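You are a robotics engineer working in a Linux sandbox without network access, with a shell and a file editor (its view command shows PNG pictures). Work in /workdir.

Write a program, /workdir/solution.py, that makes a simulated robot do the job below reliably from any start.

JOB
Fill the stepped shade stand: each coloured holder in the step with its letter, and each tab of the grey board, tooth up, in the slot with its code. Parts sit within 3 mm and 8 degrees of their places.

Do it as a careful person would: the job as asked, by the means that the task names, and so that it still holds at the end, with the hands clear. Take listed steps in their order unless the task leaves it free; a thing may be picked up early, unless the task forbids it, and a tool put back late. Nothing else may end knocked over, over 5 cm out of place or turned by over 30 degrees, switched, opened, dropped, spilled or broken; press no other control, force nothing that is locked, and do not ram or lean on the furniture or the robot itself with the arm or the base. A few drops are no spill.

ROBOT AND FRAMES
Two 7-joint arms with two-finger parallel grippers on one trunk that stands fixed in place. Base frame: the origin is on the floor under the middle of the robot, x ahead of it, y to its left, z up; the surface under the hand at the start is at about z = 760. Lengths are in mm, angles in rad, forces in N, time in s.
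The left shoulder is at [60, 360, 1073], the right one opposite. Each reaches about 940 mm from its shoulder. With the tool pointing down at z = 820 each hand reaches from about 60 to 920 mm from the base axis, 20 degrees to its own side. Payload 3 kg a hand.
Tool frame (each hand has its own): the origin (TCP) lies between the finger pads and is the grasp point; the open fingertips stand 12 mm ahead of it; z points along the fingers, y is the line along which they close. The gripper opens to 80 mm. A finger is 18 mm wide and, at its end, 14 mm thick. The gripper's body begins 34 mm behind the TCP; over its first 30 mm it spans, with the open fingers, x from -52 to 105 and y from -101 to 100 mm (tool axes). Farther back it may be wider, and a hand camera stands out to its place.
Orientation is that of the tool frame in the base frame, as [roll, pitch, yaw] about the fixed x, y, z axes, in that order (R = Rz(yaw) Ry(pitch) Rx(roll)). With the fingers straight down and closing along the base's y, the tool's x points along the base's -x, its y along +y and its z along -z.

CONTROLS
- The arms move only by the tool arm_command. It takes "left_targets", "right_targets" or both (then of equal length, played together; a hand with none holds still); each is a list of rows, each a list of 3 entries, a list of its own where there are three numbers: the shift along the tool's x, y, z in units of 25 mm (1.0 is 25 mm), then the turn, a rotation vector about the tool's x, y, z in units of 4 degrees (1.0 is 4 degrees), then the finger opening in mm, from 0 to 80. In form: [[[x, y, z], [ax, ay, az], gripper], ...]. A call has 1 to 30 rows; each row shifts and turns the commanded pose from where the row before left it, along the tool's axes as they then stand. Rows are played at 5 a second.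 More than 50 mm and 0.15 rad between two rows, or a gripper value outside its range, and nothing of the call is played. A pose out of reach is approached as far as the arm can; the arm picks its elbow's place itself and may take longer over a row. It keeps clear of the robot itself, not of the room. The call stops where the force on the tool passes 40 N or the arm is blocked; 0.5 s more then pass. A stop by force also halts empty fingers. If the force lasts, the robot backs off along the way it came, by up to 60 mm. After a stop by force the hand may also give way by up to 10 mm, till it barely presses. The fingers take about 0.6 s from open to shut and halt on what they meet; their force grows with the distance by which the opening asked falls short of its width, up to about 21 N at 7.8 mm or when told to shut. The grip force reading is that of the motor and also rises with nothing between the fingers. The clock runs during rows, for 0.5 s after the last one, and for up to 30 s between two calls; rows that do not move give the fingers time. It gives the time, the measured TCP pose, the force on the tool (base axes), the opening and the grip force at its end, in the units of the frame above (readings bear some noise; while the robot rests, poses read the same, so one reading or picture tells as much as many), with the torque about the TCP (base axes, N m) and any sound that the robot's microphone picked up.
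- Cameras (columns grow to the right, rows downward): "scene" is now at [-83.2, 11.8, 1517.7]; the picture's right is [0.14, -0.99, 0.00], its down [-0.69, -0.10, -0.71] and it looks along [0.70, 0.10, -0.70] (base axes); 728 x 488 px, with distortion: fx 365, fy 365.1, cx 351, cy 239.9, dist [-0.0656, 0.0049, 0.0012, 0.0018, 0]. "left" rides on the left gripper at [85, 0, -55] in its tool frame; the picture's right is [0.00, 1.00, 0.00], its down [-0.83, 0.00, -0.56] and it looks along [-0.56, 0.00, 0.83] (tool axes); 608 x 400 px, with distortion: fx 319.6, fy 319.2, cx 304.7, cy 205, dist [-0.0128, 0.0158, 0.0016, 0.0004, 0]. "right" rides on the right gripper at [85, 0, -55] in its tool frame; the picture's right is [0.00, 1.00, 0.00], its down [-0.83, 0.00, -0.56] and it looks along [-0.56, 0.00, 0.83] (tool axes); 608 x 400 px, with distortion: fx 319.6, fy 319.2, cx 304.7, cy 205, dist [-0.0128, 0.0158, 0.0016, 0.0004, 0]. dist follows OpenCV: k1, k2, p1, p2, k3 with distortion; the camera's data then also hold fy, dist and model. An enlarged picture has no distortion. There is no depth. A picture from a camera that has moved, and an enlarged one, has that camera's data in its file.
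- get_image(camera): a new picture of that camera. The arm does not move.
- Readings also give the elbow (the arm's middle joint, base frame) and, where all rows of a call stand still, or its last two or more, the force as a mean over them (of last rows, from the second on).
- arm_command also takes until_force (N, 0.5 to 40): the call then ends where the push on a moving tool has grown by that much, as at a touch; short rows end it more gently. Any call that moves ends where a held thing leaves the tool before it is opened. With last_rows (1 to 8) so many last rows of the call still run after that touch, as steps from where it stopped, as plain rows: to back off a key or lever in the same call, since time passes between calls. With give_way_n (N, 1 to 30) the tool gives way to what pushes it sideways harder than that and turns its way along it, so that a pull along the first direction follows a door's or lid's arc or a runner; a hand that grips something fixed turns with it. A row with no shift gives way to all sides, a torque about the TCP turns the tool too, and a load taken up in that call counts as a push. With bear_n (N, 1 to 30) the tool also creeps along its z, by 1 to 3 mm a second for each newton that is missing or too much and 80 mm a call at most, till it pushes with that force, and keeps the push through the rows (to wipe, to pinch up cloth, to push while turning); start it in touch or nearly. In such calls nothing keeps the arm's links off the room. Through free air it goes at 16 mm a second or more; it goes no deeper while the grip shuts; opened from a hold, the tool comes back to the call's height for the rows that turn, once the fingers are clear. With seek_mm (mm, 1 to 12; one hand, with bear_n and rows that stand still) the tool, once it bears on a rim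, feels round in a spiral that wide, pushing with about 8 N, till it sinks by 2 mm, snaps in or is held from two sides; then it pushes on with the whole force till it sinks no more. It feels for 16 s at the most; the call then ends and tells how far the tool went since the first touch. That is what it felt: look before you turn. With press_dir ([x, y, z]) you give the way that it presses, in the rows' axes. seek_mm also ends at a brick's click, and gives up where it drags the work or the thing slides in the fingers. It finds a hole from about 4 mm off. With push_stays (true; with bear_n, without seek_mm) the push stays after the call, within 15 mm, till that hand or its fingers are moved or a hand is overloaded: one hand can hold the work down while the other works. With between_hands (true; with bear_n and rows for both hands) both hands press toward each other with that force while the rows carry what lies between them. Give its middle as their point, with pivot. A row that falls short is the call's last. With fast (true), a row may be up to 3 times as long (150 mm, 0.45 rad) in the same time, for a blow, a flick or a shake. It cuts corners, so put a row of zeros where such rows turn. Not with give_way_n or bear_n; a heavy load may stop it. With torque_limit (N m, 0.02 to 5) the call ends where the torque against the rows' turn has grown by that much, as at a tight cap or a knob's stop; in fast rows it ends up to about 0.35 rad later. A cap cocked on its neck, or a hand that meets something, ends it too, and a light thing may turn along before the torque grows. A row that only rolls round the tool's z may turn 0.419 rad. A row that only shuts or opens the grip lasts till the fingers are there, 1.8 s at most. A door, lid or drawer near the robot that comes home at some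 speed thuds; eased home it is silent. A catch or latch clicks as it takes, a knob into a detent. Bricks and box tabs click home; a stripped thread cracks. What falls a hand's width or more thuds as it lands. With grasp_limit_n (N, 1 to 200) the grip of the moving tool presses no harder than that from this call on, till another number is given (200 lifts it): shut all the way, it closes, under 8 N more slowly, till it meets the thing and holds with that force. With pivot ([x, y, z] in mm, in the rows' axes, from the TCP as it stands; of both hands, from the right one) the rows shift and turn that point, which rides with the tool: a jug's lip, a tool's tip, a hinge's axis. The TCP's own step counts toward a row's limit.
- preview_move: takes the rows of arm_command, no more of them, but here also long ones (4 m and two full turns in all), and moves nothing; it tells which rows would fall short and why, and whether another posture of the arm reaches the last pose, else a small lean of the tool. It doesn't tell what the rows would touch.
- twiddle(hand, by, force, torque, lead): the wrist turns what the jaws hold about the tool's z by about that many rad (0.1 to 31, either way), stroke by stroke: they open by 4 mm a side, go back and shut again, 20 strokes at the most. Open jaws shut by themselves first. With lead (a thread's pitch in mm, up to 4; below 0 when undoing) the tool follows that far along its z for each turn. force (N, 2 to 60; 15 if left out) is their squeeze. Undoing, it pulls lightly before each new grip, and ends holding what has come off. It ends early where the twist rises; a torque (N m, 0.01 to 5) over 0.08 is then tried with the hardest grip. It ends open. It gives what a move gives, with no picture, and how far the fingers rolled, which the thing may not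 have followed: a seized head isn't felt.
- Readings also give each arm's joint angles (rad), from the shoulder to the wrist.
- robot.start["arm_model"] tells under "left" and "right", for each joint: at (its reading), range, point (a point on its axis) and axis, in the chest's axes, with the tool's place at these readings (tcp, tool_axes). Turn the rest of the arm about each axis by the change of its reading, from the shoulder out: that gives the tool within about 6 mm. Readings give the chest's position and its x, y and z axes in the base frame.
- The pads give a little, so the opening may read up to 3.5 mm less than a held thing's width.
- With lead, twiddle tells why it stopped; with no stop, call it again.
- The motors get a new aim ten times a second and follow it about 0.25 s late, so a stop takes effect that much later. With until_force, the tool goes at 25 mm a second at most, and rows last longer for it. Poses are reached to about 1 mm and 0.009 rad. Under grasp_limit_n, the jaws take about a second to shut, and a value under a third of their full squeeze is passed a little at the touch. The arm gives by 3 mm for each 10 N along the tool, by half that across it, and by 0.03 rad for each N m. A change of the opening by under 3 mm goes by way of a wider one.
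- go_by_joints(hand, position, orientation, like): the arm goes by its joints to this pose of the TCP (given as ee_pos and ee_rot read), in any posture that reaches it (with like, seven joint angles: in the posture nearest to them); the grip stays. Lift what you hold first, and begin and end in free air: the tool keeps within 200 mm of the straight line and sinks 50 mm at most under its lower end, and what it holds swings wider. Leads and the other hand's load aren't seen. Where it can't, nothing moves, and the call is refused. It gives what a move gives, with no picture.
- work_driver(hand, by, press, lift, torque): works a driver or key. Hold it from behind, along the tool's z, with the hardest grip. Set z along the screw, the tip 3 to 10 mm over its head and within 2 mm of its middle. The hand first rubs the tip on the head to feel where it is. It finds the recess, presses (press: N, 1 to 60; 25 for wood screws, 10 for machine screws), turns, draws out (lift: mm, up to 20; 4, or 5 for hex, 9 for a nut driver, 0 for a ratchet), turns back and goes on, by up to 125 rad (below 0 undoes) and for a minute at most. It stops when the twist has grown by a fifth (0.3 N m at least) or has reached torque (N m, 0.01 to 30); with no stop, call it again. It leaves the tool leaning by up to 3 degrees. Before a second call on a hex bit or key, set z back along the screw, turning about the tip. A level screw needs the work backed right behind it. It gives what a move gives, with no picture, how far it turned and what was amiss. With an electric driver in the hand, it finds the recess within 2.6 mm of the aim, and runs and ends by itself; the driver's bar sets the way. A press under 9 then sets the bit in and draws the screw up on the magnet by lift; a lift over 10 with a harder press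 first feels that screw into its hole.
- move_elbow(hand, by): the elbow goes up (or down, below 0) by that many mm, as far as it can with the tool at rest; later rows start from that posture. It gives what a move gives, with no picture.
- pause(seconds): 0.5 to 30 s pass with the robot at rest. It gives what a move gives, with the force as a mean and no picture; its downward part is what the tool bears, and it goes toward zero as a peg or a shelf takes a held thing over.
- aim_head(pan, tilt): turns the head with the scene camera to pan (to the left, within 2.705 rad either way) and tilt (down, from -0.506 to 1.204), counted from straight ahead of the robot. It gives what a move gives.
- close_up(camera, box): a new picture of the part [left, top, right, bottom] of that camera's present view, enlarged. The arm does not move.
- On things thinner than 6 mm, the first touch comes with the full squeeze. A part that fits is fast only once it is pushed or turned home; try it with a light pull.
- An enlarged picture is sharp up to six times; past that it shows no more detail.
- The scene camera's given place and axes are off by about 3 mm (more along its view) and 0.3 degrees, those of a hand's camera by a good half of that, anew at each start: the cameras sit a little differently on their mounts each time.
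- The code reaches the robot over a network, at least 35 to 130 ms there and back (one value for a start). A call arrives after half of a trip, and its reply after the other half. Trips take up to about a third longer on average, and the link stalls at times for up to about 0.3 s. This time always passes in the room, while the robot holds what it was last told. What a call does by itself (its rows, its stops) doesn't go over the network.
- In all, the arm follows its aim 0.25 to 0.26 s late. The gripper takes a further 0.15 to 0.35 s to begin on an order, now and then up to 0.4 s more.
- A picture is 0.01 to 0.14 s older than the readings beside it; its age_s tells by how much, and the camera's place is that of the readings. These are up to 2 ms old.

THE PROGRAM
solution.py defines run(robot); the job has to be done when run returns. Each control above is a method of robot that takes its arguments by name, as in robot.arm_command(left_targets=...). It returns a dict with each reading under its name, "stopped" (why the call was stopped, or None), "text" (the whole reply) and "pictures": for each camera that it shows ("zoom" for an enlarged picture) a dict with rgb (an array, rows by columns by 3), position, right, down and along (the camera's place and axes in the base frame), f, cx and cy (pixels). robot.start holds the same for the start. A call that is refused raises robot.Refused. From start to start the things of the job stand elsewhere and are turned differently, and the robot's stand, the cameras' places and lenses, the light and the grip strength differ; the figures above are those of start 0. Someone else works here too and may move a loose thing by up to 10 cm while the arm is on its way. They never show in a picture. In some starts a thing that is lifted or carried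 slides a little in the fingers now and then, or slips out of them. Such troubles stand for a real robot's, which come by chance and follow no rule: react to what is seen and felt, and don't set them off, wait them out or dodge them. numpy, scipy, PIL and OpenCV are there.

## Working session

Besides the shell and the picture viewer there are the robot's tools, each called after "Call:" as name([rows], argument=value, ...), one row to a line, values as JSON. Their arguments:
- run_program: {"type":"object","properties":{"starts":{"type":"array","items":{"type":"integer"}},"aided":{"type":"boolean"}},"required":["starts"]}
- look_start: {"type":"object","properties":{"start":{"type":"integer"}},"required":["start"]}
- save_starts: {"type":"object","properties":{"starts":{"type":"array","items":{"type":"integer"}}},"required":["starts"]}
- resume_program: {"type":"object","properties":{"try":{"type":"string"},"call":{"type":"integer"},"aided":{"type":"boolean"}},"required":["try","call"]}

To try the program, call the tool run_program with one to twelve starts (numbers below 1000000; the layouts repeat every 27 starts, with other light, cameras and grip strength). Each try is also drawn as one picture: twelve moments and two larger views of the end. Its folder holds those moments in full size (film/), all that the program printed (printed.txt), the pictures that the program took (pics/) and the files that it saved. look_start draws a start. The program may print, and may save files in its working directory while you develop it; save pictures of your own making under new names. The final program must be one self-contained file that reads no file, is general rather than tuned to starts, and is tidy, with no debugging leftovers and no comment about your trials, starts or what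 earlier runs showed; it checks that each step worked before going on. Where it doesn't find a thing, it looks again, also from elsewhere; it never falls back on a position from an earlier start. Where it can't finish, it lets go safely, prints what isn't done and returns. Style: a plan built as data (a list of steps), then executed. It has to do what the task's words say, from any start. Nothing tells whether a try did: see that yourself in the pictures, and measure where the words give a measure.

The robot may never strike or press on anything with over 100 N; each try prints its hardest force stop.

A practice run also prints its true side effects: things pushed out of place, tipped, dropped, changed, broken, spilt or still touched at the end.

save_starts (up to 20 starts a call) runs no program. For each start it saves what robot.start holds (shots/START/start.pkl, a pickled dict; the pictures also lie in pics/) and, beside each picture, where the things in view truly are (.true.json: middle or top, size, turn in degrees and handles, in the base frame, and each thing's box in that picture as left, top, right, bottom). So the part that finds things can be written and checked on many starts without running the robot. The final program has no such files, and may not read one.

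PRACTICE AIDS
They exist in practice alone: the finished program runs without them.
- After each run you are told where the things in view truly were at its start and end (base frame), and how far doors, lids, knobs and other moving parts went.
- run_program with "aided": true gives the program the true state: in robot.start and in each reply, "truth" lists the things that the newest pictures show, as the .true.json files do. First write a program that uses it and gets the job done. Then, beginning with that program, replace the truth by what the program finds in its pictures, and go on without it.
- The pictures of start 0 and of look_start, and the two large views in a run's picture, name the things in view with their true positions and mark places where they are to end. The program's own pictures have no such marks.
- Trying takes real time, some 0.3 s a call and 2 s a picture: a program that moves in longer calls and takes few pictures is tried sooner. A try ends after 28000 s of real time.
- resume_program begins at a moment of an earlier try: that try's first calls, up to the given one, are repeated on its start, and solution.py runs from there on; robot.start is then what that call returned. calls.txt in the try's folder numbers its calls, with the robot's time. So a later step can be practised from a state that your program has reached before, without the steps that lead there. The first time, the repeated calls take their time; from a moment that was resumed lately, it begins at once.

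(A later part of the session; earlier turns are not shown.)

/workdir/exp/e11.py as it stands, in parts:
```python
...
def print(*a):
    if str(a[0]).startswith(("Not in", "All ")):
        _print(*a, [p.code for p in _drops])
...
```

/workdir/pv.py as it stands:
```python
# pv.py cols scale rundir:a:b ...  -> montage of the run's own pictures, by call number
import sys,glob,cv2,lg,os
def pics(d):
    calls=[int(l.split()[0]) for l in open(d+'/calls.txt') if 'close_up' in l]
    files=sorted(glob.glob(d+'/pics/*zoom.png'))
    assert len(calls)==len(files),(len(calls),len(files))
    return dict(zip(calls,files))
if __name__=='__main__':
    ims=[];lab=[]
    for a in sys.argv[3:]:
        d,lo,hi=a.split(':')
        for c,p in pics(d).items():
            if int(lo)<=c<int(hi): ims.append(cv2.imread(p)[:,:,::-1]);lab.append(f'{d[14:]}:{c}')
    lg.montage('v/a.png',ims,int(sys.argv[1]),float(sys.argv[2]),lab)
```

Call:
run_program(starts=[1325,1326,1327,50010,50011,50013,50015,50016,50018,50019,50022,50024])

```text
start 1325: the program ran to its end; ended at 619 s after 380 calls; force stops 0; side effects: none; picture: runs/040_start1325/film.png
truly, at the start (base frame, mm): sample tab middle [698.0, 152.0, 794.0], turned -90.0 degrees; sample tab middle [750.0, 186.0, 794.0], turned -90.0 degrees; sample tab middle [698.0, -98.0, 794.0], turned -90.0 degrees; sample tab middle [750.0, -132.0, 794.0], turned -90.0 degrees; tab holder middle [619.0, -159.0, 778.0], turned -105.0 degrees; sample tab middle [698.0, -166.0, 794.0], turned -90.0 degrees; sample tab middle [750.0, 118.0, 794.0], turned -90.0 degrees; sample tab middle [750.0, -166.0, 794.0], turned -90.0 degrees; sample tab middle [698.0, 186.0, 794.0], turned -90.0 degrees; tab holder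 middle [645.0, 235.0, 776.0], turned 74.0 degrees; sample tab middle [750.0, -98.0, 794.0], turned -90.0 degrees; sample tab middle [698.0, -132.0, 794.0], turned -90.0 degrees; sample tab middle [698.0, 118.0, 794.0], turned -90.0 degrees; sample tab middle [750.0, 152.0, 794.0], turned -90.0 degrees; tab holder middle [595.0, 44.0, 778.0], turned -94.0 degrees; pink flask lid middle [738.0, -343.0, 975.0], turned -90.0 degrees
truly, at the end (base frame, mm): sample tab middle [690.0, 47.0, 814.0], turned -90.0 degrees; sample tab middle [690.0, 23.0, 814.0], turned -90.0 degrees; sample tab middle [690.0, -3.0, 814.0], turned -90.0 degrees; sample tab middle [690.0, -27.0, 814.0], turned -90.0 degrees; tab holder middle [684.0, 10.0, 788.0], turned -90.0 degrees; sample tab middle [728.0, 47.0, 825.0], turned -90.0 degrees; sample tab middle [728.0, 22.0, 825.0], turned -90.0 degrees; sample tab middle [728.0, -3.0, 825.0], turned -90.0 degrees; sample tab middle [728.0, -28.0, 825.0], turned -90.0 degrees; tab holder middle [722.0, 10.0, 799.0], turned -90.0 degrees; sample tab middle [766.0, 47.0, 836.0], turned -90.0 degrees; sample tab middle [766.0, 22.0, 836.0], turned -91.0 degrees; sample tab middle [766.0, -3.0, 836.0], turned -90.0 degrees; sample tab middle [767.0, -28.0, 836.0], turned -90.0 degrees; tab holder middle [760.0, 10.0, 810.0], turned -90.0 degrees; pink flask lid middle [738.0, -343.0, 975.0], turned -90.0 degrees
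truly, parts that move: lamp head turns from 0 (shut) to 35 (open) degrees: -0 at the start, -0 to -0 on the way, -0 at the end; lamp button slides from 0 (shut) to 3 (open) mm: -0 at the start, -0 to -0 on the way, -0 at the end; powder jar lid turns from 0 (shut) to 170 (open) degrees: 128 at the start, 128 to 128 on the way, 128 at the end; tweezers slide lock slides from 0 (shut) to 80 (open) mm: 0 at the start, 0 to 0 on the way, 0 at the end
All holders and tabs are in their places.

start 1326: the program ran to its end; ended at 691 s after 402 calls; force stops 0; side effects: none; picture: runs/040_start1326/film.png
truly, at the start (base frame, mm): sample tab middle [648.0, 152.0, 794.0], turned -90.0 degrees; sample tab middle [700.0, 186.0, 794.0], turned -90.0 degrees; sample tab middle [648.0, -98.0, 794.0], turned -90.0 degrees; sample tab middle [700.0, -132.0, 794.0], turned -90.0 degrees; tab holder middle [569.0, -280.0, 772.0], turned 38.0 degrees; sample tab middle [648.0, -166.0, 794.0], turned -90.0 degrees; sample tab middle [700.0, 118.0, 794.0], turned -90.0 degrees; sample tab middle [700.0, -166.0, 794.0], turned -90.0 degrees; sample tab middle [648.0, 186.0, 794.0], turned -90.0 degrees; tab holder middle [556.0, 240.0, 776.0], turned -105.0 degrees; sample tab middle [700.0, -98.0, 794.0], turned -90.0 degrees; sample tab middle [648.0, -132.0, 794.0], turned -90.0 degrees; sample tab middle [648.0, 118.0, 794.0], turned -90.0 degrees; sample tab middle [700.0, 152.0, 794.0], turned -90.0 degrees; tab holder middle [560.0, -114.0, 778.0], turned -148.0 degrees; pink flask lid middle [688.0, -343.0, 975.0], turned -90.0 degrees
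truly, at the end (base frame, mm): sample tab middle [640.0, 48.0, 814.0], turned -90.0 degrees; sample tab middle [640.0, 23.0, 814.0], turned -90.0 degrees; sample tab middle [640.0, -2.0, 814.0], turned -89.0 degrees; sample tab middle [640.0, -27.0, 814.0], turned -90.0 degrees; tab holder middle [634.0, 10.0, 788.0], turned -90.0 degrees; sample tab middle [678.0, 48.0, 825.0], turned -90.0 degrees; sample tab middle [677.0, 23.0, 825.0], turned -90.0 degrees; sample tab middle [679.0, -2.0, 825.0], turned -90.0 degrees; sample tab middle [679.0, -28.0, 825.0], turned -90.0 degrees; tab holder middle [672.0, 10.0, 799.0], turned -90.0 degrees; sample tab middle [716.0, 47.0, 836.0], turned -90.0 degrees; sample tab middle [716.0, 22.0, 836.0], turned -90.0 degrees; sample tab middle [716.0, -3.0, 836.0], turned -90.0 degrees; sample tab middle [715.0, -28.0, 836.0], turned -90.0 degrees; tab holder middle [710.0, 10.0, 810.0], turned -90.0 degrees; pink flask lid middle [688.0, -343.0, 975.0], turned -90.0 degrees
truly, parts that move: lamp head turns from 0 (shut) to 35 (open) degrees: -0 at the start, -0 to -0 on the way, -0 at the end; lamp button slides from 0 (shut) to 3 (open) mm: -0 at the start, -0 to -0 on the way, -0 at the end; powder jar lid turns from 0 (shut) to 170 (open) degrees: 128 at the start, 128 to 128 on the way, 128 at the end; tweezers slide lock slides from 0 (shut) to 80 (open) mm: 0 at the start, 0 to 0 on the way, 0 at the end
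holder A: holder A is not properly between the fingers
holder C: holder C is not properly between the fingers
All holders and tabs are in their places.

start 1327: the program ran to its end; ended at 616 s after 360 calls; force stops 0; side effects: none; picture: runs/040_start1327/film.png
truly, at the start (base frame, mm): sample tab middle [698.0, 102.0, 794.0], turned -90.0 degrees; sample tab middle [750.0, 136.0, 794.0], turned -90.0 degrees; sample tab middle [698.0, -148.0, 794.0], turned -90.0 degrees; sample tab middle [750.0, -182.0, 794.0], turned -90.0 degrees; tab holder middle [653.0, -294.0, 772.0], turned -135.0 degrees; sample tab middle [698.0, -216.0, 794.0], turned -90.0 degrees; sample tab middle [750.0, 68.0, 794.0], turned -90.0 degrees; sample tab middle [750.0, -216.0, 794.0], turned -90.0 degrees; sample tab middle [698.0, 136.0, 794.0], turned -90.0 degrees; tab holder middle [630.0, 139.0, 778.0], turned -138.0 degrees; sample tab middle [750.0, -148.0, 794.0], turned -90.0 degrees; sample tab middle [698.0, -182.0, 794.0], turned -90.0 degrees; sample tab middle [698.0, 68.0, 794.0], turned -90.0 degrees; sample tab middle [750.0, 102.0, 794.0], turned -90.0 degrees; tab holder middle [615.0, -40.0, 778.0], turned -90.0 degrees; pink flask lid middle [738.0, -393.0, 975.0], turned -90.0 degrees
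truly, at the end (base frame, mm): sample tab middle [691.0, -3.0, 814.0], turned -90.0 degrees; sample tab middle [690.0, -28.0, 814.0], turned -90.0 degrees; sample tab middle [691.0, -53.0, 814.0], turned -90.0 degrees; sample tab middle [690.0, -78.0, 814.0], turned -90.0 degrees; tab holder middle [684.0, -40.0, 788.0], turned -90.0 degrees; sample tab middle [728.0, -3.0, 825.0], turned -90.0 degrees; sample tab middle [728.0, -28.0, 825.0], turned -90.0 degrees; sample tab middle [728.0, -53.0, 825.0], turned -90.0 degrees; sample tab middle [728.0, -78.0, 825.0], turned -90.0 degrees; tab holder middle [722.0, -40.0, 799.0], turned -90.0 degrees; sample tab middle [766.0, -3.0, 836.0], turned -90.0 degrees; sample tab middle [766.0, -28.0, 836.0], turned -90.0 degrees; sample tab middle [766.0, -53.0, 836.0], turned -90.0 degrees; sample tab middle [766.0, -78.0, 836.0], turned -90.0 degrees; tab holder middle [760.0, -40.0, 810.0], turned -90.0 degrees; pink flask lid middle [738.0, -393.0, 975.0], turned -90.0 degrees
truly, parts that move: lamp head turns from 0 (shut) to 35 (open) degrees: -0 at the start, -0 to -0 on the way, -0 at the end; powder jar lid turns from 0 (shut) to 170 (open) degrees: 128 at the start, 128 to 128 on the way, 128 at the end; tweezers slide lock slides from 0 (shut) to 80 (open) mm: 0 at the start, 0 to 0 on the way, 0 at the end
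All holders and tabs are in their places.

start 50010: the program ran to its end; ended at 705 s after 388 calls; force stops 0; side effects: none; picture: runs/040_start50010/film.png
truly, at the start (base frame, mm): sample tab middle [698.0, 152.0, 794.0], turned -90.0 degrees; sample tab middle [750.0, 186.0, 794.0], turned -90.0 degrees; sample tab middle [698.0, -98.0, 794.0], turned -90.0 degrees; sample tab middle [750.0, -132.0, 794.0], turned -90.0 degrees; tab holder middle [720.0, -238.0, 775.0], turned -113.0 degrees; sample tab middle [698.0, -166.0, 794.0], turned -90.0 degrees; sample tab middle [750.0, 118.0, 794.0], turned -90.0 degrees; sample tab middle [750.0, -166.0, 794.0], turned -90.0 degrees; sample tab middle [698.0, 186.0, 794.0], turned -90.0 degrees; tab holder middle [673.0, 295.0, 772.0], turned 23.0 degrees; sample tab middle [750.0, -98.0, 794.0], turned -90.0 degrees; sample tab middle [698.0, -132.0, 794.0], turned -90.0 degrees; sample tab middle [698.0, 118.0, 794.0], turned -90.0 degrees; sample tab middle [750.0, 152.0, 794.0], turned -90.0 degrees; tab holder middle [602.0, -19.0, 778.0], turned -179.0 degrees; lamp head middle [773.0, 440.0, 1257.0], turned to -0.0 degrees (shut 0.0, open 35.0)
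truly, at the end (base frame, mm): sample tab middle [690.0, 47.0, 814.0], turned -91.0 degrees; sample tab middle [691.0, 22.0, 814.0], turned -90.0 degrees; sample tab middle [690.0, -3.0, 814.0], turned -90.0 degrees; sample tab middle [690.0, -28.0, 814.0], turned -90.0 degrees; tab holder middle [684.0, 10.0, 788.0], turned -90.0 degrees; sample tab middle [728.0, 47.0, 825.0], turned -90.0 degrees; sample tab middle [728.0, 22.0, 825.0], turned -90.0 degrees; sample tab middle [728.0, -3.0, 825.0], turned -90.0 degrees; sample tab middle [729.0, -28.0, 825.0], turned -90.0 degrees; tab holder middle [722.0, 10.0, 799.0], turned -90.0 degrees; sample tab middle [766.0, 47.0, 836.0], turned -90.0 degrees; sample tab middle [766.0, 23.0, 836.0], turned -90.0 degrees; sample tab middle [765.0, -2.0, 836.0], turned -90.0 degrees; sample tab middle [766.0, -28.0, 836.0], turned -90.0 degrees; tab holder middle [760.0, 10.0, 810.0], turned -90.0 degrees; pink flask lid middle [738.0, -343.0, 975.0], turned -90.0 degrees
truly, parts that move: lamp head turns from 0 (shut) to 35 (open) degrees: -0 at the start, -0 to -0 on the way, -0 at the end; lamp button slides from 0 (shut) to 3 (open) mm: -0 at the start, -0 to -0 on the way, -0 at the end; powder jar lid turns from 0 (shut) to 170 (open) degrees: 128 at the start, 128 to 128 on the way, 128 at the end; tweezers slide lock slides from 0 (shut) to 80 (open) mm: 0 at the start, 0 to 0 on the way, 0 at the end
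All holders and tabs are in their places.

start 50011: the program ran to its end; ended at 731 s after 440 calls; force stops 0; side effects: none; picture: runs/040_start50011/film.png
truly, at the start (base frame, mm): sample tab middle [748.0, 52.0, 794.0], turned -90.0 degrees; sample tab middle [800.0, 86.0, 794.0], turned -90.0 degrees; sample tab middle [748.0, -198.0, 794.0], turned -90.0 degrees; sample tab middle [800.0, -232.0, 794.0], turned -90.0 degrees; tab holder middle [779.0, -326.0, 772.0], turned 179.0 degrees; sample tab middle [748.0, -266.0, 794.0], turned -90.0 degrees; sample tab middle [800.0, 18.0, 794.0], turned -90.0 degrees; sample tab middle [800.0, -266.0, 794.0], turned -90.0 degrees; sample tab middle [748.0, 86.0, 794.0], turned -90.0 degrees; tab holder middle [661.0, 75.0, 778.0], turned 177.0 degrees; sample tab middle [800.0, -198.0, 794.0], turned -90.0 degrees; sample tab middle [748.0, -232.0, 794.0], turned -90.0 degrees; sample tab middle [748.0, 18.0, 794.0], turned -90.0 degrees; sample tab middle [800.0, 52.0, 794.0], turned -90.0 degrees; tab holder middle [741.0, 183.0, 772.0], turned 104.0 degrees; lamp head middle [823.0, 340.0, 1257.0], turned to -0.0 degrees (shut 0.0, open 35.0)
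truly, at the end (base frame, mm): sample tab middle [740.0, -53.0, 814.0], turned -89.0 degrees; sample tab middle [740.0, -78.0, 814.0], turned -90.0 degrees; sample tab middle [740.0, -103.0, 814.0], turned -90.0 degrees; sample tab middle [740.0, -128.0, 814.0], turned -90.0 degrees; tab holder middle [734.0, -90.0, 788.0], turned -90.0 degrees; sample tab middle [778.0, -52.0, 825.0], turned -90.0 degrees; sample tab middle [778.0, -77.0, 825.0], turned -90.0 degrees; sample tab middle [778.0, -102.0, 825.0], turned -90.0 degrees; sample tab middle [778.0, -127.0, 825.0], turned -90.0 degrees; tab holder middle [772.0, -90.0, 799.0], turned -90.0 degrees; sample tab middle [816.0, -52.0, 836.0], turned -90.0 degrees; sample tab middle [816.0, -77.0, 836.0], turned -90.0 degrees; sample tab middle [816.0, -102.0, 836.0], turned -90.0 degrees; sample tab middle [816.0, -127.0, 836.0], turned -90.0 degrees; tab holder middle [810.0, -90.0, 810.0], turned -90.0 degrees; pink flask lid middle [788.0, -443.0, 975.0], turned -90.0 degrees
truly, parts that move: lamp head turns from 0 (shut) to 35 (open) degrees: -0 at the start, -0 to -0 on the way, -0 at the end; lamp button slides from 0 (shut) to 3 (open) mm: -0 at the start, -0 to -0 on the way, -0 at the end; powder jar lid turns from 0 (shut) to 170 (open) degrees: 128 at the start, 128 to 128 on the way, 128 at the end; tweezers slide lock slides from 0 (shut) to 80 (open) mm: 0 at the start, 0 to 0 on the way, 0 at the end
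All holders and tabs are in their places.

start 50013: the program ran to its end; ended at 743 s after 377 calls; force stops 0; side effects: none; picture: runs/040_start50013/film.png
truly, at the start (base frame, mm): sample tab middle [648.0, 102.0, 794.0], turned -90.0 degrees; sample tab middle [700.0, 136.0, 794.0], turned -90.0 degrees; sample tab middle [648.0, -148.0, 794.0], turned -90.0 degrees; sample tab middle [700.0, -182.0, 794.0], turned -90.0 degrees; tab holder middle [603.0, -298.0, 772.0], turned 45.0 degrees; sample tab middle [648.0, -216.0, 794.0], turned -90.0 degrees; sample tab middle [700.0, 68.0, 794.0], turned -90.0 degrees; sample tab middle [700.0, -216.0, 794.0], turned -90.0 degrees; sample tab middle [648.0, 136.0, 794.0], turned -90.0 degrees; tab holder middle [594.0, 161.0, 778.0], turned -115.0 degrees; sample tab middle [700.0, -148.0, 794.0], turned -90.0 degrees; sample tab middle [648.0, -182.0, 794.0], turned -90.0 degrees; sample tab middle [648.0, 68.0, 794.0], turned -90.0 degrees; sample tab middle [700.0, 102.0, 794.0], turned -90.0 degrees; tab holder middle [756.0, -192.0, 773.0], turned -82.0 degrees; lamp head middle [723.0, 390.0, 1257.0], turned to -0.0 degrees (shut 0.0, open 35.0)
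truly, at the end (base frame, mm): sample tab middle [640.0, -3.0, 814.0], turned -90.0 degrees; sample tab middle [640.0, -28.0, 814.0], turned -90.0 degrees; sample tab middle [640.0, -53.0, 814.0], turned -90.0 degrees; sample tab middle [640.0, -78.0, 814.0], turned -90.0 degrees; tab holder middle [634.0, -40.0, 788.0], turned -90.0 degrees; sample tab middle [678.0, -2.0, 825.0], turned -90.0 degrees; sample tab middle [678.0, -27.0, 825.0], turned -90.0 degrees; sample tab middle [678.0, -52.0, 825.0], turned -90.0 degrees; sample tab middle [678.0, -77.0, 825.0], turned -90.0 degrees; tab holder middle [672.0, -40.0, 799.0], turned -90.0 degrees; sample tab middle [716.0, -2.0, 836.0], turned -90.0 degrees; sample tab middle [716.0, -27.0, 836.0], turned -90.0 degrees; sample tab middle [716.0, -53.0, 836.0], turned -90.0 degrees; sample tab middle [716.0, -77.0, 836.0], turned -90.0 degrees; tab holder middle [710.0, -40.0, 810.0], turned -90.0 degrees; pink flask lid middle [688.0, -393.0, 975.0], turned -90.0 degrees
truly, parts that move: lamp head turns from 0 (shut) to 35 (open) degrees: -0 at the start, -0 to -0 on the way, -0 at the end; powder jar lid turns from 0 (shut) to 170 (open) degrees: 128 at the start, 128 to 128 on the way, 128 at the end; locking tweezers leaf turns from 0 (shut) to 4 (open) degrees: 4.5 at the start, 4.5 to 4.5 on the way, 4.5 at the end; tweezers slide lock slides from 0 (shut) to 80 (open) mm: 0.1 at the start, 0.1 to 0.1 on the way, 0.1 at the end
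All holders and tabs are in their places.

start 50015: the program ran to its end; ended at 820 s after 405 calls; force stops 0; side effects: none; picture: runs/040_start50015/film.png
truly, at the start (base frame, mm): sample tab middle [698.0, 202.0, 794.0], turned -90.0 degrees; sample tab middle [750.0, 236.0, 794.0], turned -90.0 degrees; sample tab middle [698.0, -48.0, 794.0], turned -90.0 degrees; sample tab middle [750.0, -82.0, 794.0], turned -90.0 degrees; tab holder middle [724.0, -213.0, 772.0], turned -8.0 degrees; sample tab middle [698.0, -116.0, 794.0], turned -90.0 degrees; sample tab middle [750.0, 168.0, 794.0], turned -90.0 degrees; sample tab middle [750.0, -116.0, 794.0], turned -90.0 degrees; sample tab middle [698.0, 236.0, 794.0], turned -90.0 degrees; tab holder middle [768.0, 311.0, 772.0], turned 159.0 degrees; sample tab middle [750.0, -48.0, 794.0], turned -90.0 degrees; sample tab middle [698.0, -82.0, 794.0], turned -90.0 degrees; sample tab middle [698.0, 168.0, 794.0], turned -90.0 degrees; sample tab middle [750.0, 202.0, 794.0], turned -90.0 degrees; tab holder middle [653.0, 280.0, 772.0], turned 4.0 degrees; pink flask lid middle [738.0, -293.0, 975.0], turned -90.0 degrees
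truly, at the end (base frame, mm): sample tab middle [690.0, 98.0, 814.0], turned -90.0 degrees; sample tab middle [690.0, 73.0, 814.0], turned -90.0 degrees; sample tab middle [690.0, 48.0, 814.0], turned -90.0 degrees; sample tab middle [690.0, 23.0, 814.0], turned -90.0 degrees; tab holder middle [684.0, 60.0, 788.0], turned -90.0 degrees; sample tab middle [728.0, 97.0, 825.0], turned -90.0 degrees; sample tab middle [729.0, 72.0, 825.0], turned -90.0 degrees; sample tab middle [728.0, 48.0, 825.0], turned -90.0 degrees; sample tab middle [728.0, 23.0, 825.0], turned -90.0 degrees; tab holder middle [722.0, 60.0, 799.0], turned -90.0 degrees; sample tab middle [766.0, 98.0, 836.0], turned -90.0 degrees; sample tab middle [766.0, 73.0, 836.0], turned -90.0 degrees; sample tab middle [766.0, 48.0, 836.0], turned -90.0 degrees; sample tab middle [766.0, 23.0, 836.0], turned -89.0 degrees; tab holder middle [760.0, 60.0, 810.0], turned -90.0 degrees; pink flask lid middle [738.0, -293.0, 975.0], turned -90.0 degrees
truly, parts that move: lamp head turns from 0 (shut) to 35 (open) degrees: -0 at the start, -0 to -0 on the way, -0 at the end; lamp button slides from 0 (shut) to 3 (open) mm: -0 at the start, -0 to -0 on the way, -0 at the end; powder jar lid turns from 0 (shut) to 170 (open) degrees: 128 at the start, 128 to 128 on the way, 128 at the end; tweezers slide lock slides from 0 (shut) to 80 (open) mm: 0 at the start, 0 to 0 on the way, 0 at the end
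find holder C: holder C is nowhere to be seen
All holders and tabs are in their places.

start 50016: the program ran to its end; ended at 629 s after 379 calls; force stops 0; side effects: none; picture: runs/040_start50016/film.png
truly, at the start (base frame, mm): sample tab middle [698.0, 102.0, 794.0], turned -90.0 degrees; sample tab middle [750.0, 136.0, 794.0], turned -90.0 degrees; sample tab middle [698.0, -148.0, 794.0], turned -90.0 degrees; sample tab middle [750.0, -182.0, 794.0], turned -90.0 degrees; tab holder middle [637.0, -352.0, 772.0], turned -173.0 degrees; sample tab middle [698.0, -216.0, 794.0], turned -90.0 degrees; sample tab middle [750.0, 68.0, 794.0], turned -90.0 degrees; sample tab middle [750.0, -216.0, 794.0], turned -90.0 degrees; sample tab middle [698.0, 136.0, 794.0], turned -90.0 degrees; tab holder middle [716.0, 240.0, 772.0], turned -156.0 degrees; sample tab middle [750.0, -148.0, 794.0], turned -90.0 degrees; sample tab middle [698.0, -182.0, 794.0], turned -90.0 degrees; sample tab middle [698.0, 68.0, 794.0], turned -90.0 degrees; sample tab middle [750.0, 102.0, 794.0], turned -90.0 degrees; tab holder middle [615.0, -40.0, 778.0], turned -90.0 degrees; pink flask lid middle [738.0, -393.0, 975.0], turned -90.0 degrees
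truly, at the end (base frame, mm): sample tab middle [690.0, -3.0, 814.0], turned -90.0 degrees; sample tab middle [690.0, -28.0, 814.0], turned -90.0 degrees; sample tab middle [690.0, -53.0, 814.0], turned -90.0 degrees; sample tab middle [690.0, -78.0, 814.0], turned -90.0 degrees; tab holder middle [684.0, -41.0, 788.0], turned -90.0 degrees; sample tab middle [728.0, -3.0, 825.0], turned -90.0 degrees; sample tab middle [728.0, -28.0, 825.0], turned -90.0 degrees; sample tab middle [728.0, -53.0, 825.0], turned -90.0 degrees; sample tab middle [728.0, -78.0, 825.0], turned -89.0 degrees; tab holder middle [722.0, -41.0, 799.0], turned -90.0 degrees; sample tab middle [766.0, -3.0, 836.0], turned -90.0 degrees; sample tab middle [766.0, -28.0, 836.0], turned -90.0 degrees; sample tab middle [766.0, -53.0, 836.0], turned -90.0 degrees; sample tab middle [767.0, -78.0, 836.0], turned -90.0 degrees; tab holder middle [760.0, -40.0, 810.0], turned -90.0 degrees; pink flask lid middle [738.0, -393.0, 975.0], turned -90.0 degrees
truly, parts that move: lamp head turns from 0 (shut) to 35 (open) degrees: -0 at the start, -0 to -0 on the way, -0 at the end; lamp button slides from 0 (shut) to 3 (open) mm: -0 at the start, -0 to -0 on the way, -0 at the end; powder jar lid turns from 0 (shut) to 170 (open) degrees: 128 at the start, 128 to 128 on the way, 128 at the end; tweezers slide lock slides from 0 (shut) to 80 (open) mm: 0 at the start, 0 to 0 on the way, 0 at the end
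All holders and tabs are in their places.

start 50018: the program ran to its end; ended at 683 s after 421 calls; force stops 0; side effects: none; picture: runs/040_start50018/film.png
truly, at the start (base frame, mm): sample tab middle [748.0, 252.0, 794.0], turned -90.0 degrees; sample tab middle [800.0, 286.0, 794.0], turned -90.0 degrees; sample tab middle [748.0, 2.0, 794.0], turned -90.0 degrees; sample tab middle [800.0, -32.0, 794.0], turned -90.0 degrees; tab holder middle [666.0, -121.0, 776.0], turned 69.0 degrees; sample tab middle [748.0, -66.0, 794.0], turned -90.0 degrees; sample tab middle [800.0, 218.0, 794.0], turned -90.0 degrees; sample tab middle [800.0, -66.0, 794.0], turned -90.0 degrees; sample tab middle [748.0, 286.0, 794.0], turned -90.0 degrees; tab holder middle [788.0, 419.0, 772.0], turned 24.0 degrees; sample tab middle [800.0, 2.0, 794.0], turned -90.0 degrees; sample tab middle [748.0, -32.0, 794.0], turned -90.0 degrees; sample tab middle [748.0, 218.0, 794.0], turned -90.0 degrees; sample tab middle [800.0, 252.0, 794.0], turned -90.0 degrees; tab holder middle [665.0, 110.0, 778.0], turned -90.0 degrees; pink flask lid middle [788.0, -243.0, 975.0], turned -90.0 degrees
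truly, at the end (base frame, mm): sample tab middle [740.0, 147.0, 814.0], turned -90.0 degrees; sample tab middle [740.0, 122.0, 814.0], turned -90.0 degrees; sample tab middle [740.0, 97.0, 814.0], turned -90.0 degrees; sample tab middle [740.0, 72.0, 814.0], turned -90.0 degrees; tab holder middle [734.0, 110.0, 788.0], turned -90.0 degrees; sample tab middle [777.0, 148.0, 825.0], turned -90.0 degrees; sample tab middle [777.0, 123.0, 825.0], turned -90.0 degrees; sample tab middle [778.0, 97.0, 825.0], turned -90.0 degrees; sample tab middle [778.0, 72.0, 825.0], turned -90.0 degrees; tab holder middle [772.0, 110.0, 799.0], turned -90.0 degrees; sample tab middle [816.0, 147.0, 836.0], turned -90.0 degrees; sample tab middle [816.0, 122.0, 836.0], turned -90.0 degrees; sample tab middle [816.0, 97.0, 836.0], turned -90.0 degrees; sample tab middle [816.0, 72.0, 836.0], turned -90.0 degrees; tab holder middle [810.0, 110.0, 810.0], turned -90.0 degrees
truly, parts that move: lamp head turns from 0 (shut) to 35 (open) degrees: -0 at the start, -0 to -0 on the way, -0 at the end; powder jar lid turns from 0 (shut) to 170 (open) degrees: 128 at the start, 128 to 128 on the way, 128 at the end; tweezers slide lock slides from 0 (shut) to 80 (open) mm: 0 at the start, 0 to 0 on the way, 0 at the end
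tab A1: something is in the way of the fingers
All holders and tabs are in their places.

start 50019: the program ran to its end; ended at 1256 s after 697 calls; force stops 0; side effects: none; picture: runs/040_start50019/film.png
truly, at the start (base frame, mm): sample tab middle [748.0, 202.0, 794.0], turned -90.0 degrees; sample tab middle [800.0, 236.0, 794.0], turned -90.0 degrees; sample tab middle [748.0, -48.0, 794.0], turned -90.0 degrees; sample tab middle [800.0, -82.0, 794.0], turned -90.0 degrees; tab holder middle [636.0, 104.0, 777.0], turned -119.0 degrees; sample tab middle [748.0, -116.0, 794.0], turned -90.0 degrees; sample tab middle [800.0, 168.0, 794.0], turned -90.0 degrees; sample tab middle [800.0, -116.0, 794.0], turned -90.0 degrees; sample tab middle [748.0, 236.0, 794.0], turned -90.0 degrees; tab holder middle [712.0, 276.0, 777.0], turned -83.0 degrees; sample tab middle [800.0, -48.0, 794.0], turned -90.0 degrees; sample tab middle [748.0, -82.0, 794.0], turned -90.0 degrees; sample tab middle [748.0, 168.0, 794.0], turned -90.0 degrees; sample tab middle [800.0, 202.0, 794.0], turned -90.0 degrees; tab holder middle [812.0, 306.0, 772.0], turned 137.0 degrees; pink flask lid middle [788.0, -293.0, 975.0], turned -90.0 degrees
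truly, at the end (base frame, mm): sample tab middle [740.0, 97.0, 814.0], turned -90.0 degrees; sample tab middle [740.0, 72.0, 814.0], turned -90.0 degrees; sample tab middle [740.0, 47.0, 814.0], turned -90.0 degrees; sample tab middle [740.0, 22.0, 814.0], turned -90.0 degrees; tab holder middle [734.0, 60.0, 788.0], turned -90.0 degrees; sample tab middle [778.0, 98.0, 825.0], turned -90.0 degrees; sample tab middle [778.0, 72.0, 825.0], turned -90.0 degrees; sample tab middle [685.0, -76.0, 771.0], turned -180.0 degrees; sample tab middle [778.0, 23.0, 825.0], turned -90.0 degrees; tab holder middle [772.0, 60.0, 799.0], turned -90.0 degrees; sample tab middle [816.0, 97.0, 836.0], turned -90.0 degrees; sample tab middle [816.0, 72.0, 836.0], turned -90.0 degrees; sample tab middle [816.0, 48.0, 836.0], turned -90.0 degrees; sample tab middle [816.0, 22.0, 836.0], turned -90.0 degrees; tab holder middle [810.0, 60.0, 810.0], turned -90.0 degrees; pink flask lid middle [788.0, -293.0, 975.0], turned -90.0 degrees
truly, parts that move: lamp head turns from 0 (shut) to 35 (open) degrees: -0 at the start, -0 to -0 on the way, -0 at the end; lamp button slides from 0 (shut) to 3 (open) mm: -0 at the start, -0 to -0 on the way, -0 at the end; powder jar lid turns from 0 (shut) to 170 (open) degrees: 128 at the start, 128 to 128 on the way, 128 at the end; tweezers slide lock slides from 0 (shut) to 80 (open) mm: 0 at the start, 0 to 0 on the way, 0 at the end; locking tweezers leaf turns from 0 (shut) to 4 (open) degrees: 4.5 at the start, 4.5 to 4.5 on the way, 4.5 at the end
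tab B3: the right arm stopped: stopped in row 7 (right hand): the held thing left the tool; the commanded pose is now the measured one
put a tab into holder B: tab B3 is nowhere to be seen
put a tab into holder B: tab B3 is nowhere to be seen
put a tab into holder B: tab B3 is nowhere to be seen
Not in place: tab B3

start 50022: the program ran to its end; ended at 759 s after 306 calls; force stops 0; side effects: none; picture: runs/040_start50022/film.png
truly, at the start (base frame, mm): sample tab middle [698.0, 202.0, 794.0], turned -90.0 degrees; sample tab middle [750.0, 236.0, 794.0], turned -90.0 degrees; sample tab middle [698.0, -48.0, 794.0], turned -90.0 degrees; sample tab middle [750.0, -82.0, 794.0], turned -90.0 degrees; tab holder middle [607.0, 70.0, 778.0], turned -45.0 degrees; sample tab middle [698.0, -116.0, 794.0], turned -90.0 degrees; sample tab middle [750.0, 168.0, 794.0], turned -90.0 degrees; sample tab middle [750.0, -116.0, 794.0], turned -90.0 degrees; sample tab middle [698.0, 236.0, 794.0], turned -90.0 degrees; tab holder middle [594.0, 254.0, 778.0], turned -116.0 degrees; sample tab middle [750.0, -48.0, 794.0], turned -90.0 degrees; sample tab middle [698.0, -82.0, 794.0], turned -90.0 degrees; sample tab middle [698.0, 168.0, 794.0], turned -90.0 degrees; sample tab middle [750.0, 202.0, 794.0], turned -90.0 degrees; tab holder middle [847.0, -322.0, 772.0], turned -56.0 degrees; lamp head middle [773.0, 490.0, 1257.0], turned to -0.0 degrees (shut 0.0, open 35.0)
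truly, at the end (base frame, mm): sample tab middle [698.0, 202.0, 794.0], turned -90.0 degrees; sample tab middle [750.0, 236.0, 794.0], turned -90.0 degrees; sample tab middle [750.0, -116.0, 794.0], turned -90.0 degrees; sample tab middle [750.0, -82.0, 794.0], turned -90.0 degrees; tab holder middle [644.0, 60.0, 778.0], turned -82.0 degrees; sample tab middle [728.0, 97.0, 825.0], turned -90.0 degrees; sample tab middle [728.0, 72.0, 825.0], turned -90.0 degrees; sample tab middle [728.0, 47.0, 825.0], turned -90.0 degrees; sample tab middle [728.0, 22.0, 825.0], turned -90.0 degrees; tab holder middle [722.0, 60.0, 799.0], turned -90.0 degrees; sample tab middle [750.0, -48.0, 794.0], turned -90.0 degrees; sample tab middle [766.0, 72.0, 836.0], turned -90.0 degrees; sample tab middle [766.0, 47.0, 836.0], turned -90.0 degrees; sample tab middle [766.0, 22.0, 836.0], turned -90.0 degrees; tab holder middle [760.0, 60.0, 810.0], turned -90.0 degrees; pink flask lid middle [738.0, -293.0, 975.0], turned -90.0 degrees
truly, parts that move: lamp head turns from 0 (shut) to 35 (open) degrees: -0 at the start, -0 to -0 on the way, -0 at the end; powder jar lid turns from 0 (shut) to 170 (open) degrees: 128 at the start, 128 to 128 on the way, 128 at the end; tweezers slide lock slides from 0 (shut) to 80 (open) mm: 0 at the start, 0 to 0 on the way, 0 at the end
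holder A: the right arm stopped: stopped in row 9 (right hand): the held thing left the tool; the commanded pose is now the measured one
seat holder A: no hand has room to take holder A to its place
seat holder A: no hand has room to take holder A to its place
seat holder A: no hand has room to take holder A to its place
seat holder A: no hand has room to take holder A to its place
seat holder A: no hand has room to take holder A to its place
seat holder A: no hand has room to take holder A to its place
put a tab into holder C: no hand has room to take tab C1 to its place
put a tab into holder C: no hand has room to take tab C1 to its place
put a tab into holder C: no hand has room to take tab C1 to its place
seat holder A: no hand has room to take holder A to its place
seat holder A: no hand has room to take holder A to its place
seat holder A: no hand has room to take holder A to its place
put a tab into holder C: no hand has room to take tab C1 to its place
put a tab into holder C: no hand has room to take tab C1 to its place
put a tab into holder C: no hand has room to take tab C1 to its place
put a tab into holder C: no hand has room to take tab C1 to its place
put a tab into holder C: no hand has room to take tab C1 to its place
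put a tab into holder C: no hand has room to take tab C1 to its place
put a tab into holder C: no hand has room to take tab C1 to its place
put a tab into holder C: no hand has room to take tab C1 to its place
put a tab into holder C: no hand has room to take tab C1 to its place
Not in place: holder A, tab A1, tab A2, tab A3, tab A4, tab C1

start 50024: the program ran to its end; ended at 699 s after 424 calls; force stops 0; side effects: none; picture: runs/040_start50024/film.png
truly, at the start (base frame, mm): sample tab middle [748.0, 52.0, 794.0], turned -90.0 degrees; sample tab middle [800.0, 86.0, 794.0], turned -90.0 degrees; sample tab middle [748.0, -198.0, 794.0], turned -90.0 degrees; sample tab middle [800.0, -232.0, 794.0], turned -90.0 degrees; tab holder middle [699.0, -243.0, 778.0], turned -98.0 degrees; sample tab middle [748.0, -266.0, 794.0], turned -90.0 degrees; sample tab middle [800.0, 18.0, 794.0], turned -90.0 degrees; sample tab middle [800.0, -266.0, 794.0], turned -90.0 degrees; sample tab middle [748.0, 86.0, 794.0], turned -90.0 degrees; tab holder middle [793.0, 181.0, 772.0], turned 133.0 degrees; sample tab middle [800.0, -198.0, 794.0], turned -90.0 degrees; sample tab middle [748.0, -232.0, 794.0], turned -90.0 degrees; sample tab middle [748.0, 18.0, 794.0], turned -90.0 degrees; sample tab middle [800.0, 52.0, 794.0], turned -90.0 degrees; tab holder middle [671.0, -71.0, 778.0], turned 103.0 degrees; pink flask lid middle [788.0, -443.0, 975.0], turned -90.0 degrees
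truly, at the end (base frame, mm): sample tab middle [740.0, -52.0, 814.0], turned -90.0 degrees; sample tab middle [740.0, -77.0, 814.0], turned -90.0 degrees; sample tab middle [740.0, -102.0, 814.0], turned -90.0 degrees; sample tab middle [740.0, -127.0, 814.0], turned -90.0 degrees; tab holder middle [734.0, -90.0, 788.0], turned -90.0 degrees; sample tab middle [778.0, -53.0, 825.0], turned -90.0 degrees; sample tab middle [778.0, -78.0, 825.0], turned -90.0 degrees; sample tab middle [778.0, -103.0, 825.0], turned -90.0 degrees; sample tab middle [778.0, -128.0, 825.0], turned -89.0 degrees; tab holder middle [772.0, -90.0, 799.0], turned -90.0 degrees; sample tab middle [816.0, -53.0, 836.0], turned -90.0 degrees; sample tab middle [816.0, -78.0, 836.0], turned -90.0 degrees; sample tab middle [816.0, -103.0, 836.0], turned -90.0 degrees; sample tab middle [816.0, -128.0, 836.0], turned -90.0 degrees; tab holder middle [810.0, -90.0, 810.0], turned -90.0 degrees; pink flask lid middle [788.0, -443.0, 975.0], turned -90.0 degrees
truly, parts that move: lamp head turns from 0 (shut) to 35 (open) degrees: -0 at the start, -0 to -0 on the way, -0 at the end; tweezers slide lock slides from 0 (shut) to 80 (open) mm: 0 at the start, 0 to 0 on the way, 0 at the end; powder jar lid turns from 0 (shut) to 170 (open) degrees: 128 at the start, 128 to 128 on the way, 128 at the end
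All holders and tabs are in their places.
```

```bash
cd /workdir && python3 - <<'E'
import pv
for s in (50022,50019):
    print(s, [c for c in pv.pics(f'runs/040_start{s}') if 90<c<(150 if s==50022 else 330)])
E
python3 pv.py 4 0.6 runs/040_start50022:100:128; sed -n '/^class LabelFinder/,/^# -----/p' src/2_vision.py
```

```text
50022 [92, 94, 96, 100, 103, 111, 113, 115, 118, 121, 128, 130, 132, 134, 136, 141, 147]
50019 [93, 95, 97, 99, 101, 103, 109, 116, 118, 123, 130, 132, 138, 144, 150, 157, 163, 165, 172, 178, 182, 187, 193, 196, 201, 208, 213, 219, 225, 227, 235, 237, 239, 241, 243, 247, 249, 251, 255, 257, 259, 261, 263, 268, 270, 273, 277, 279, 281, 283, 292, 298, 301, 305, 307, 309, 311, 313, 315, 317, 319, 322, 324, 326, 329]
class LabelFinder:
    """Looks in a view for a tab's label: its code, and the coloured band on grey next to that."""

    def __init__(self, code, view, spot):
        self.code, self.view, self.distance = code, view, norm(spot - view.eye)
        self.dark = -cv2.GaussianBlur(view.rgb.mean(2), (0, 0), 0.3 * view.pixels_per_mm(spot))
        self.tint = tint(view, code[0])

    def matches(self, frames):
        """How well the view shows the label for each frame of the tab; 1 is best.

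        Half of the score is for what sets the code apart from any other code.
        """
        rays = self.view.eye - frames[:, :3, 3]
        tints = self.view.read(place_all(frames, BAND_SPOTS), self.tint).reshape(len(frames), 3, -1).mean(2)
        score = 0.6 * (np.minimum((tints[:, 0] - tints[:, 1:].max(1)) / 0.6, 1) - 1)
        score -= -(frames[:, :3, 0] * rays).sum(1) < 0.35 * norm(rays, axis=1)
        dark = self.view.read(place_all(frames, CODE_SPOTS), self.dark)
        for common in (ANY_CODE[:, :3], ANY_CODE):
            seen, ink = (shades - shades @ common @ common.T for shades in (dark, CODE_INK[self.code]))
            score += 0.5 * seen @ ink / (norm(ink) * (norm(seen, axis=1) + 10))
        return score

    def bands(self, count=14):
        """Points that may be the band: coloured, with no colour on two opposite sides."""
        scale = self.view.focal / self.distance
        tints, angles = cv2.GaussianBlur(self.tint, (0, 0), 1.2 * scale), np.arange(8) * np.pi / 8
        merit = tints - np.min([np.maximum(np.roll(tints, step, (0, 1)), np.roll(tints, -step, (0, 1)))
                                for step in np.int32(7 * scale * np.c_[np.sin(angles), np.cos(angles)])], 0)
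        peaks = np.argwhere((merit > 0.2) & (merit == cv2.dilate(merit, disc(int(3.5 * scale)))))
        pixels = peaks[np.argsort(-merit[tuple(peaks.T)])[:count], ::-1]
        rays = np.c_[(pixels - self.view.middle) / self.view.focal, np.ones(len(pixels))]
        return place(self.view.frame, rays * self.distance / norm(rays, axis=1, keepdims=True))

    def slid(self, frames, slides):
        """The frames, each moved along the line of sight by each of the distances."""
        ray = place(frames[0], BAND_MIDDLE) - self.view.eye
        return np.concatenate([shift(*slide * ray / norm(ray)) @ frames for slide in slides])

    def guess(self):
        """The best fit of the label; its distance from the camera is vague."""
        facing_turns = TAB_TURNS[TAB_TURNS[:, :3, 0] @ self.view.frame[:3, 2] > 0.1]
        fits = [climb([self], self.slid(shift(*band) @ facing_turns, (-40, -5))) for band in self.bands()]
        return max(fits, key=lambda fit: fit.support, default=Fit(None, 0.0))


@functools.lru_cache
def small_moves(round_number):
    steps = np.random.default_rng(round_number).normal(size=(40, 6)) * (0.8, 0.8, 0.8, 0.07, 0.07, 0.14)
    return np.array([np.eye(4)] + [about(CODE_FACE.middle, motion_of(step * 0.8 ** round_number)) for step in steps])


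def climb(finders, frames, patient=False):
    """The best fit of a label that small moves from the frames lead to."""
    for round_number in range(12 if patient else 9):
        merit = np.mean([finder.matches(frames) for finder in finders], 0)
        best = frames[np.argsort(-merit)[:8]]
        if not patient and merit.max() < min(0.1 + 0.12 * round_number, 0.6):
            break
        moved = (best[:, None] @ small_moves(round_number)).reshape(-1, 4, 4)
        frames = np.concatenate([moved, finders[0].slid(best, (-8, -3, 3, 8))])
    return Fit(best[0], merit.max())


def fit_tab(finder, guess, others):
    """The tab that a finder has guessed, made exact by other views; label and edges count alike."""
    finders = [finder] + [LabelFinder(finder.code, view, guess[:3, 3]) for view in others]
    rough = climb(finders, finder.slid(guess[None], spread(50, 2)), patient=True)
    turned = shift(*place(rough.frame, BAND_MIDDLE)) @ TAB_TURNS
    lengthwise, crosswise = (turned[:, :3, axis] @ finder.view.frame[:3, 2] > 0 for axis in (2, 1))
    fits = []
    for frames in [rough.frame[None]] + [turned[2 * lengthwise + crosswise == slope] for slope in range(4)]:
        label = climb(finders, frames, patient=True)
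        edges = fit_shape(TAB, label.frame, [each.view for each in finders], (1, 1, 1, 3, 3, 5), (1.2, 0.8))
        fits.append(Fit(edges.frame, (label.support + edges.support) / 2))
    return max(fits, key=lambda fit: fit.support)


def resting_tab(frame, grounds):
    """A tab's frame with its front up, or else to the left or the robot (front and back look alike).

    A tab that nearly lies flat on one of the grounds is taken to do so exactly.
    """
    frame = max((frame, frame @ turn("z", 180)), key=lambda f: 0.5 * f[2, 1] - f[2, 0] + 0.3 * f[0, 0])
    x, y, z = place(frame, TAB.centre)
    for ground in grounds:
        if frame[2, 0] < -0.97 and abs(frame[2, 2]) < 0.14 and abs(ground + TAB_REST - z) < 2.5:
            return (shift(x, y, ground + TAB_REST) @ turn("z", heading(frame[:, 2])) @ turn("y", 90 - TAB_SLANT)
                    @ shift(*-TAB.centre))
    return frame


# ---------------------------------------------------------------------------- mapping the clutter
```

View /workdir/v/a.png

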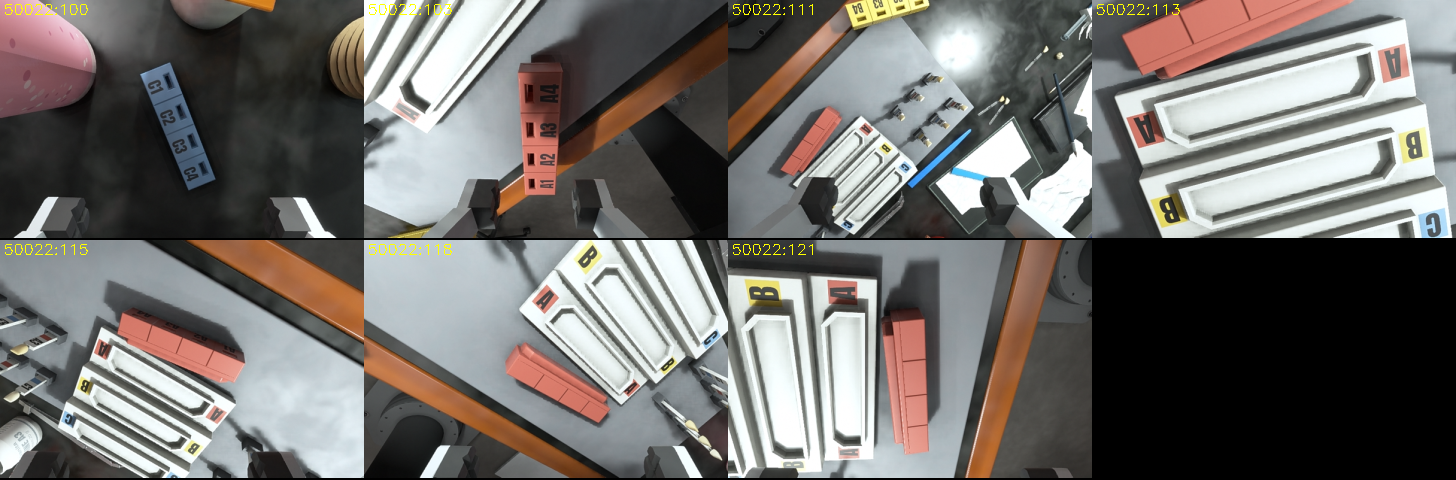

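```bash
cd /workdir && python3 pv.py 6 0.42 runs/040_start50019:235:320; cat snap2.py off.py; cat t86.py | head -60; ls /tmp/*.pkl *.pkl 2>/dev/null | head -30
```

```text
# snap2.py rundir call [call...]: replays and saves the state at the first legs_to at or after each call
import sys
calls=sorted(map(int,sys.argv[2:]));del sys.argv[2:]
exec(open('replay.py').read().split("peak=")[0])
old=g['Handler'].legs_to
def legs_to(job,part,goal):
    if g['_DEV'].n>=calls[0]:
        fr=lambda p:(p.frame,'home' if p.berth is not None and p.berth is job.homes[p] else job.sockets.index(p.berth) if p.berth in job.sockets else None)
        pickle.dump(dict(start=R.start,board=job.board.frame,stand=job.stand.frame,mid=job.chart.xy.mean((0,1)),scans=[(v.frame,c) for v,c in job.scans],
          lens={a.side:(a.lens.seat,a.lens.white) for a in job.arms},parts={p.name:fr(p) for p in job.parts},steps={l:job.homes[h].local for l,h in job.holders.items()}),open('/workdir/exp/snap_'+os.path.basename(d)+'_%d.pkl'%calls.pop(0),'wb'))
        if not calls: raise Done('saved')
    return old(job,part,goal)
g['Handler'].legs_to=legs_to
try: g['run'](R())
except Done as e: print(d,e,time.time()-t)
import pickle,json,time,glob,lg,sys
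exec(''.join(open(p).read() for p in sorted(glob.glob('src/[0-9]*.py'))))
def note(*a): pass
np.set_printoptions(suppress=True,precision=2,linewidth=170)
def views_of(d):
    L=lg.load(d);st=L[0][2]
    lens={k:Lens(st['pictures'][k]) for k in ('scene','left','right')}
    V={k:[] for k in lens};last=st;A={}
    for i,(n,kw,r) in enumerate(L):
        if 'left_ee_pos' in r: last=r
        if n=='close_up' and 'pictures' in r:
            k=kw['camera'];sol=[];P=None
            if k!='scene':
                P=shift(*last[k+'_ee_pos']);P[:3,:3]=Rotation.from_euler('xyz',last[k+'_ee_rot']).as_matrix();sol=[(P,gripper_boxes(last[k+'_gripper_width'])[len(HAND_BOXES):])]
            v=View(r['pictures']['zoom'],lens[k],camera_frame(r['pictures']['zoom']) if P is None else P@CAMERA_MOUNT,sol);v.tool=P;v.call=i;v.truth=r.get('truth');V[k].append(v);A[i]=v
    V['all']=A
    return st,lens,V
def true_board(st):
    tabs=np.array([t['centre'] for t in st['truth'] if t['name']=='sample tab']);c=(tabs.min(0)+tabs.max(0))/2-[34,0,28]
    return shift(c[0],c[1],766)
def overlay(v,*pairs,k=2):
    im=cv2.resize(v.rgb,None,fx=k,fy=k,interpolation=cv2.INTER_CUBIC).clip(0,255).astype(np.uint8)
    for (shape,frame),col in zip(pairs,[(0,255,0),(255,0,255),(0,255,255)]*9):
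        _,px,_=v.edge_points(shape,frame)
        for p in px: cv2.circle(im,tuple(int(round(x)) for x in (p+.5)*k-.5),1,col,-1)
    return im
def view_from(d):
    L=Lens(dict(rgb=d['rgb'],f=d['f'],cx=d['c'][0],cy=d['c'][1]));L.seat=d['seat'];L.white=d['white']
    return View(dict(rgb=d['rgb'],f=d['f'],cx=d['c'][0],cy=d['c'][1]),L,d['given'],d['solids'])
def restore(name):
    S=pickle.load(open(f'exp/snap_{name}.pkl','rb'))
    class R: start=S['start'];Refused=KeyError
    j=Job(R());j.board.frame,j.stand.frame=S['board'],S['stand'];j.chart=Chart(S['mid'],400,620,1.0)
    class V: pass
    for f,c in S['scans']: v=V();v.frame=f;j.scans.append((v,c))
    j.draw_map()
    for a in j.arms: a.lens.seat,a.lens.white=S['lens'][a.side]
    for l,h in j.holders.items(): j.homes[h]=Berth(j.stand,S['steps'][l],6.)
    for p in j.parts:
        p.frame,b=S['parts'][p.name];p.berth=None if b is None else j.homes[p] if b=='home' else j.sockets[b]
    return j
exec(open('t75.py').read().split("def case")[0])
VERB=True
for n in sys.argv[1:]:
    j=restore(f'034_start1203_{n}');j.log=[];t=j.subject=j.tabs['B4'];t0=time.time()
    print(place(inv(j.board.frame),t.middle()),heading(t.frame[:,2]),[(x.code,x.berth.local[:2,3]) for x in j.waiting_tabs() if x.berth])
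    try: j.bring(t,j.homes[t]);res='ok'
    except Trouble as e: res='FAIL'
    print(n,res,j.log,round(time.time()-t0),flush=True)
```

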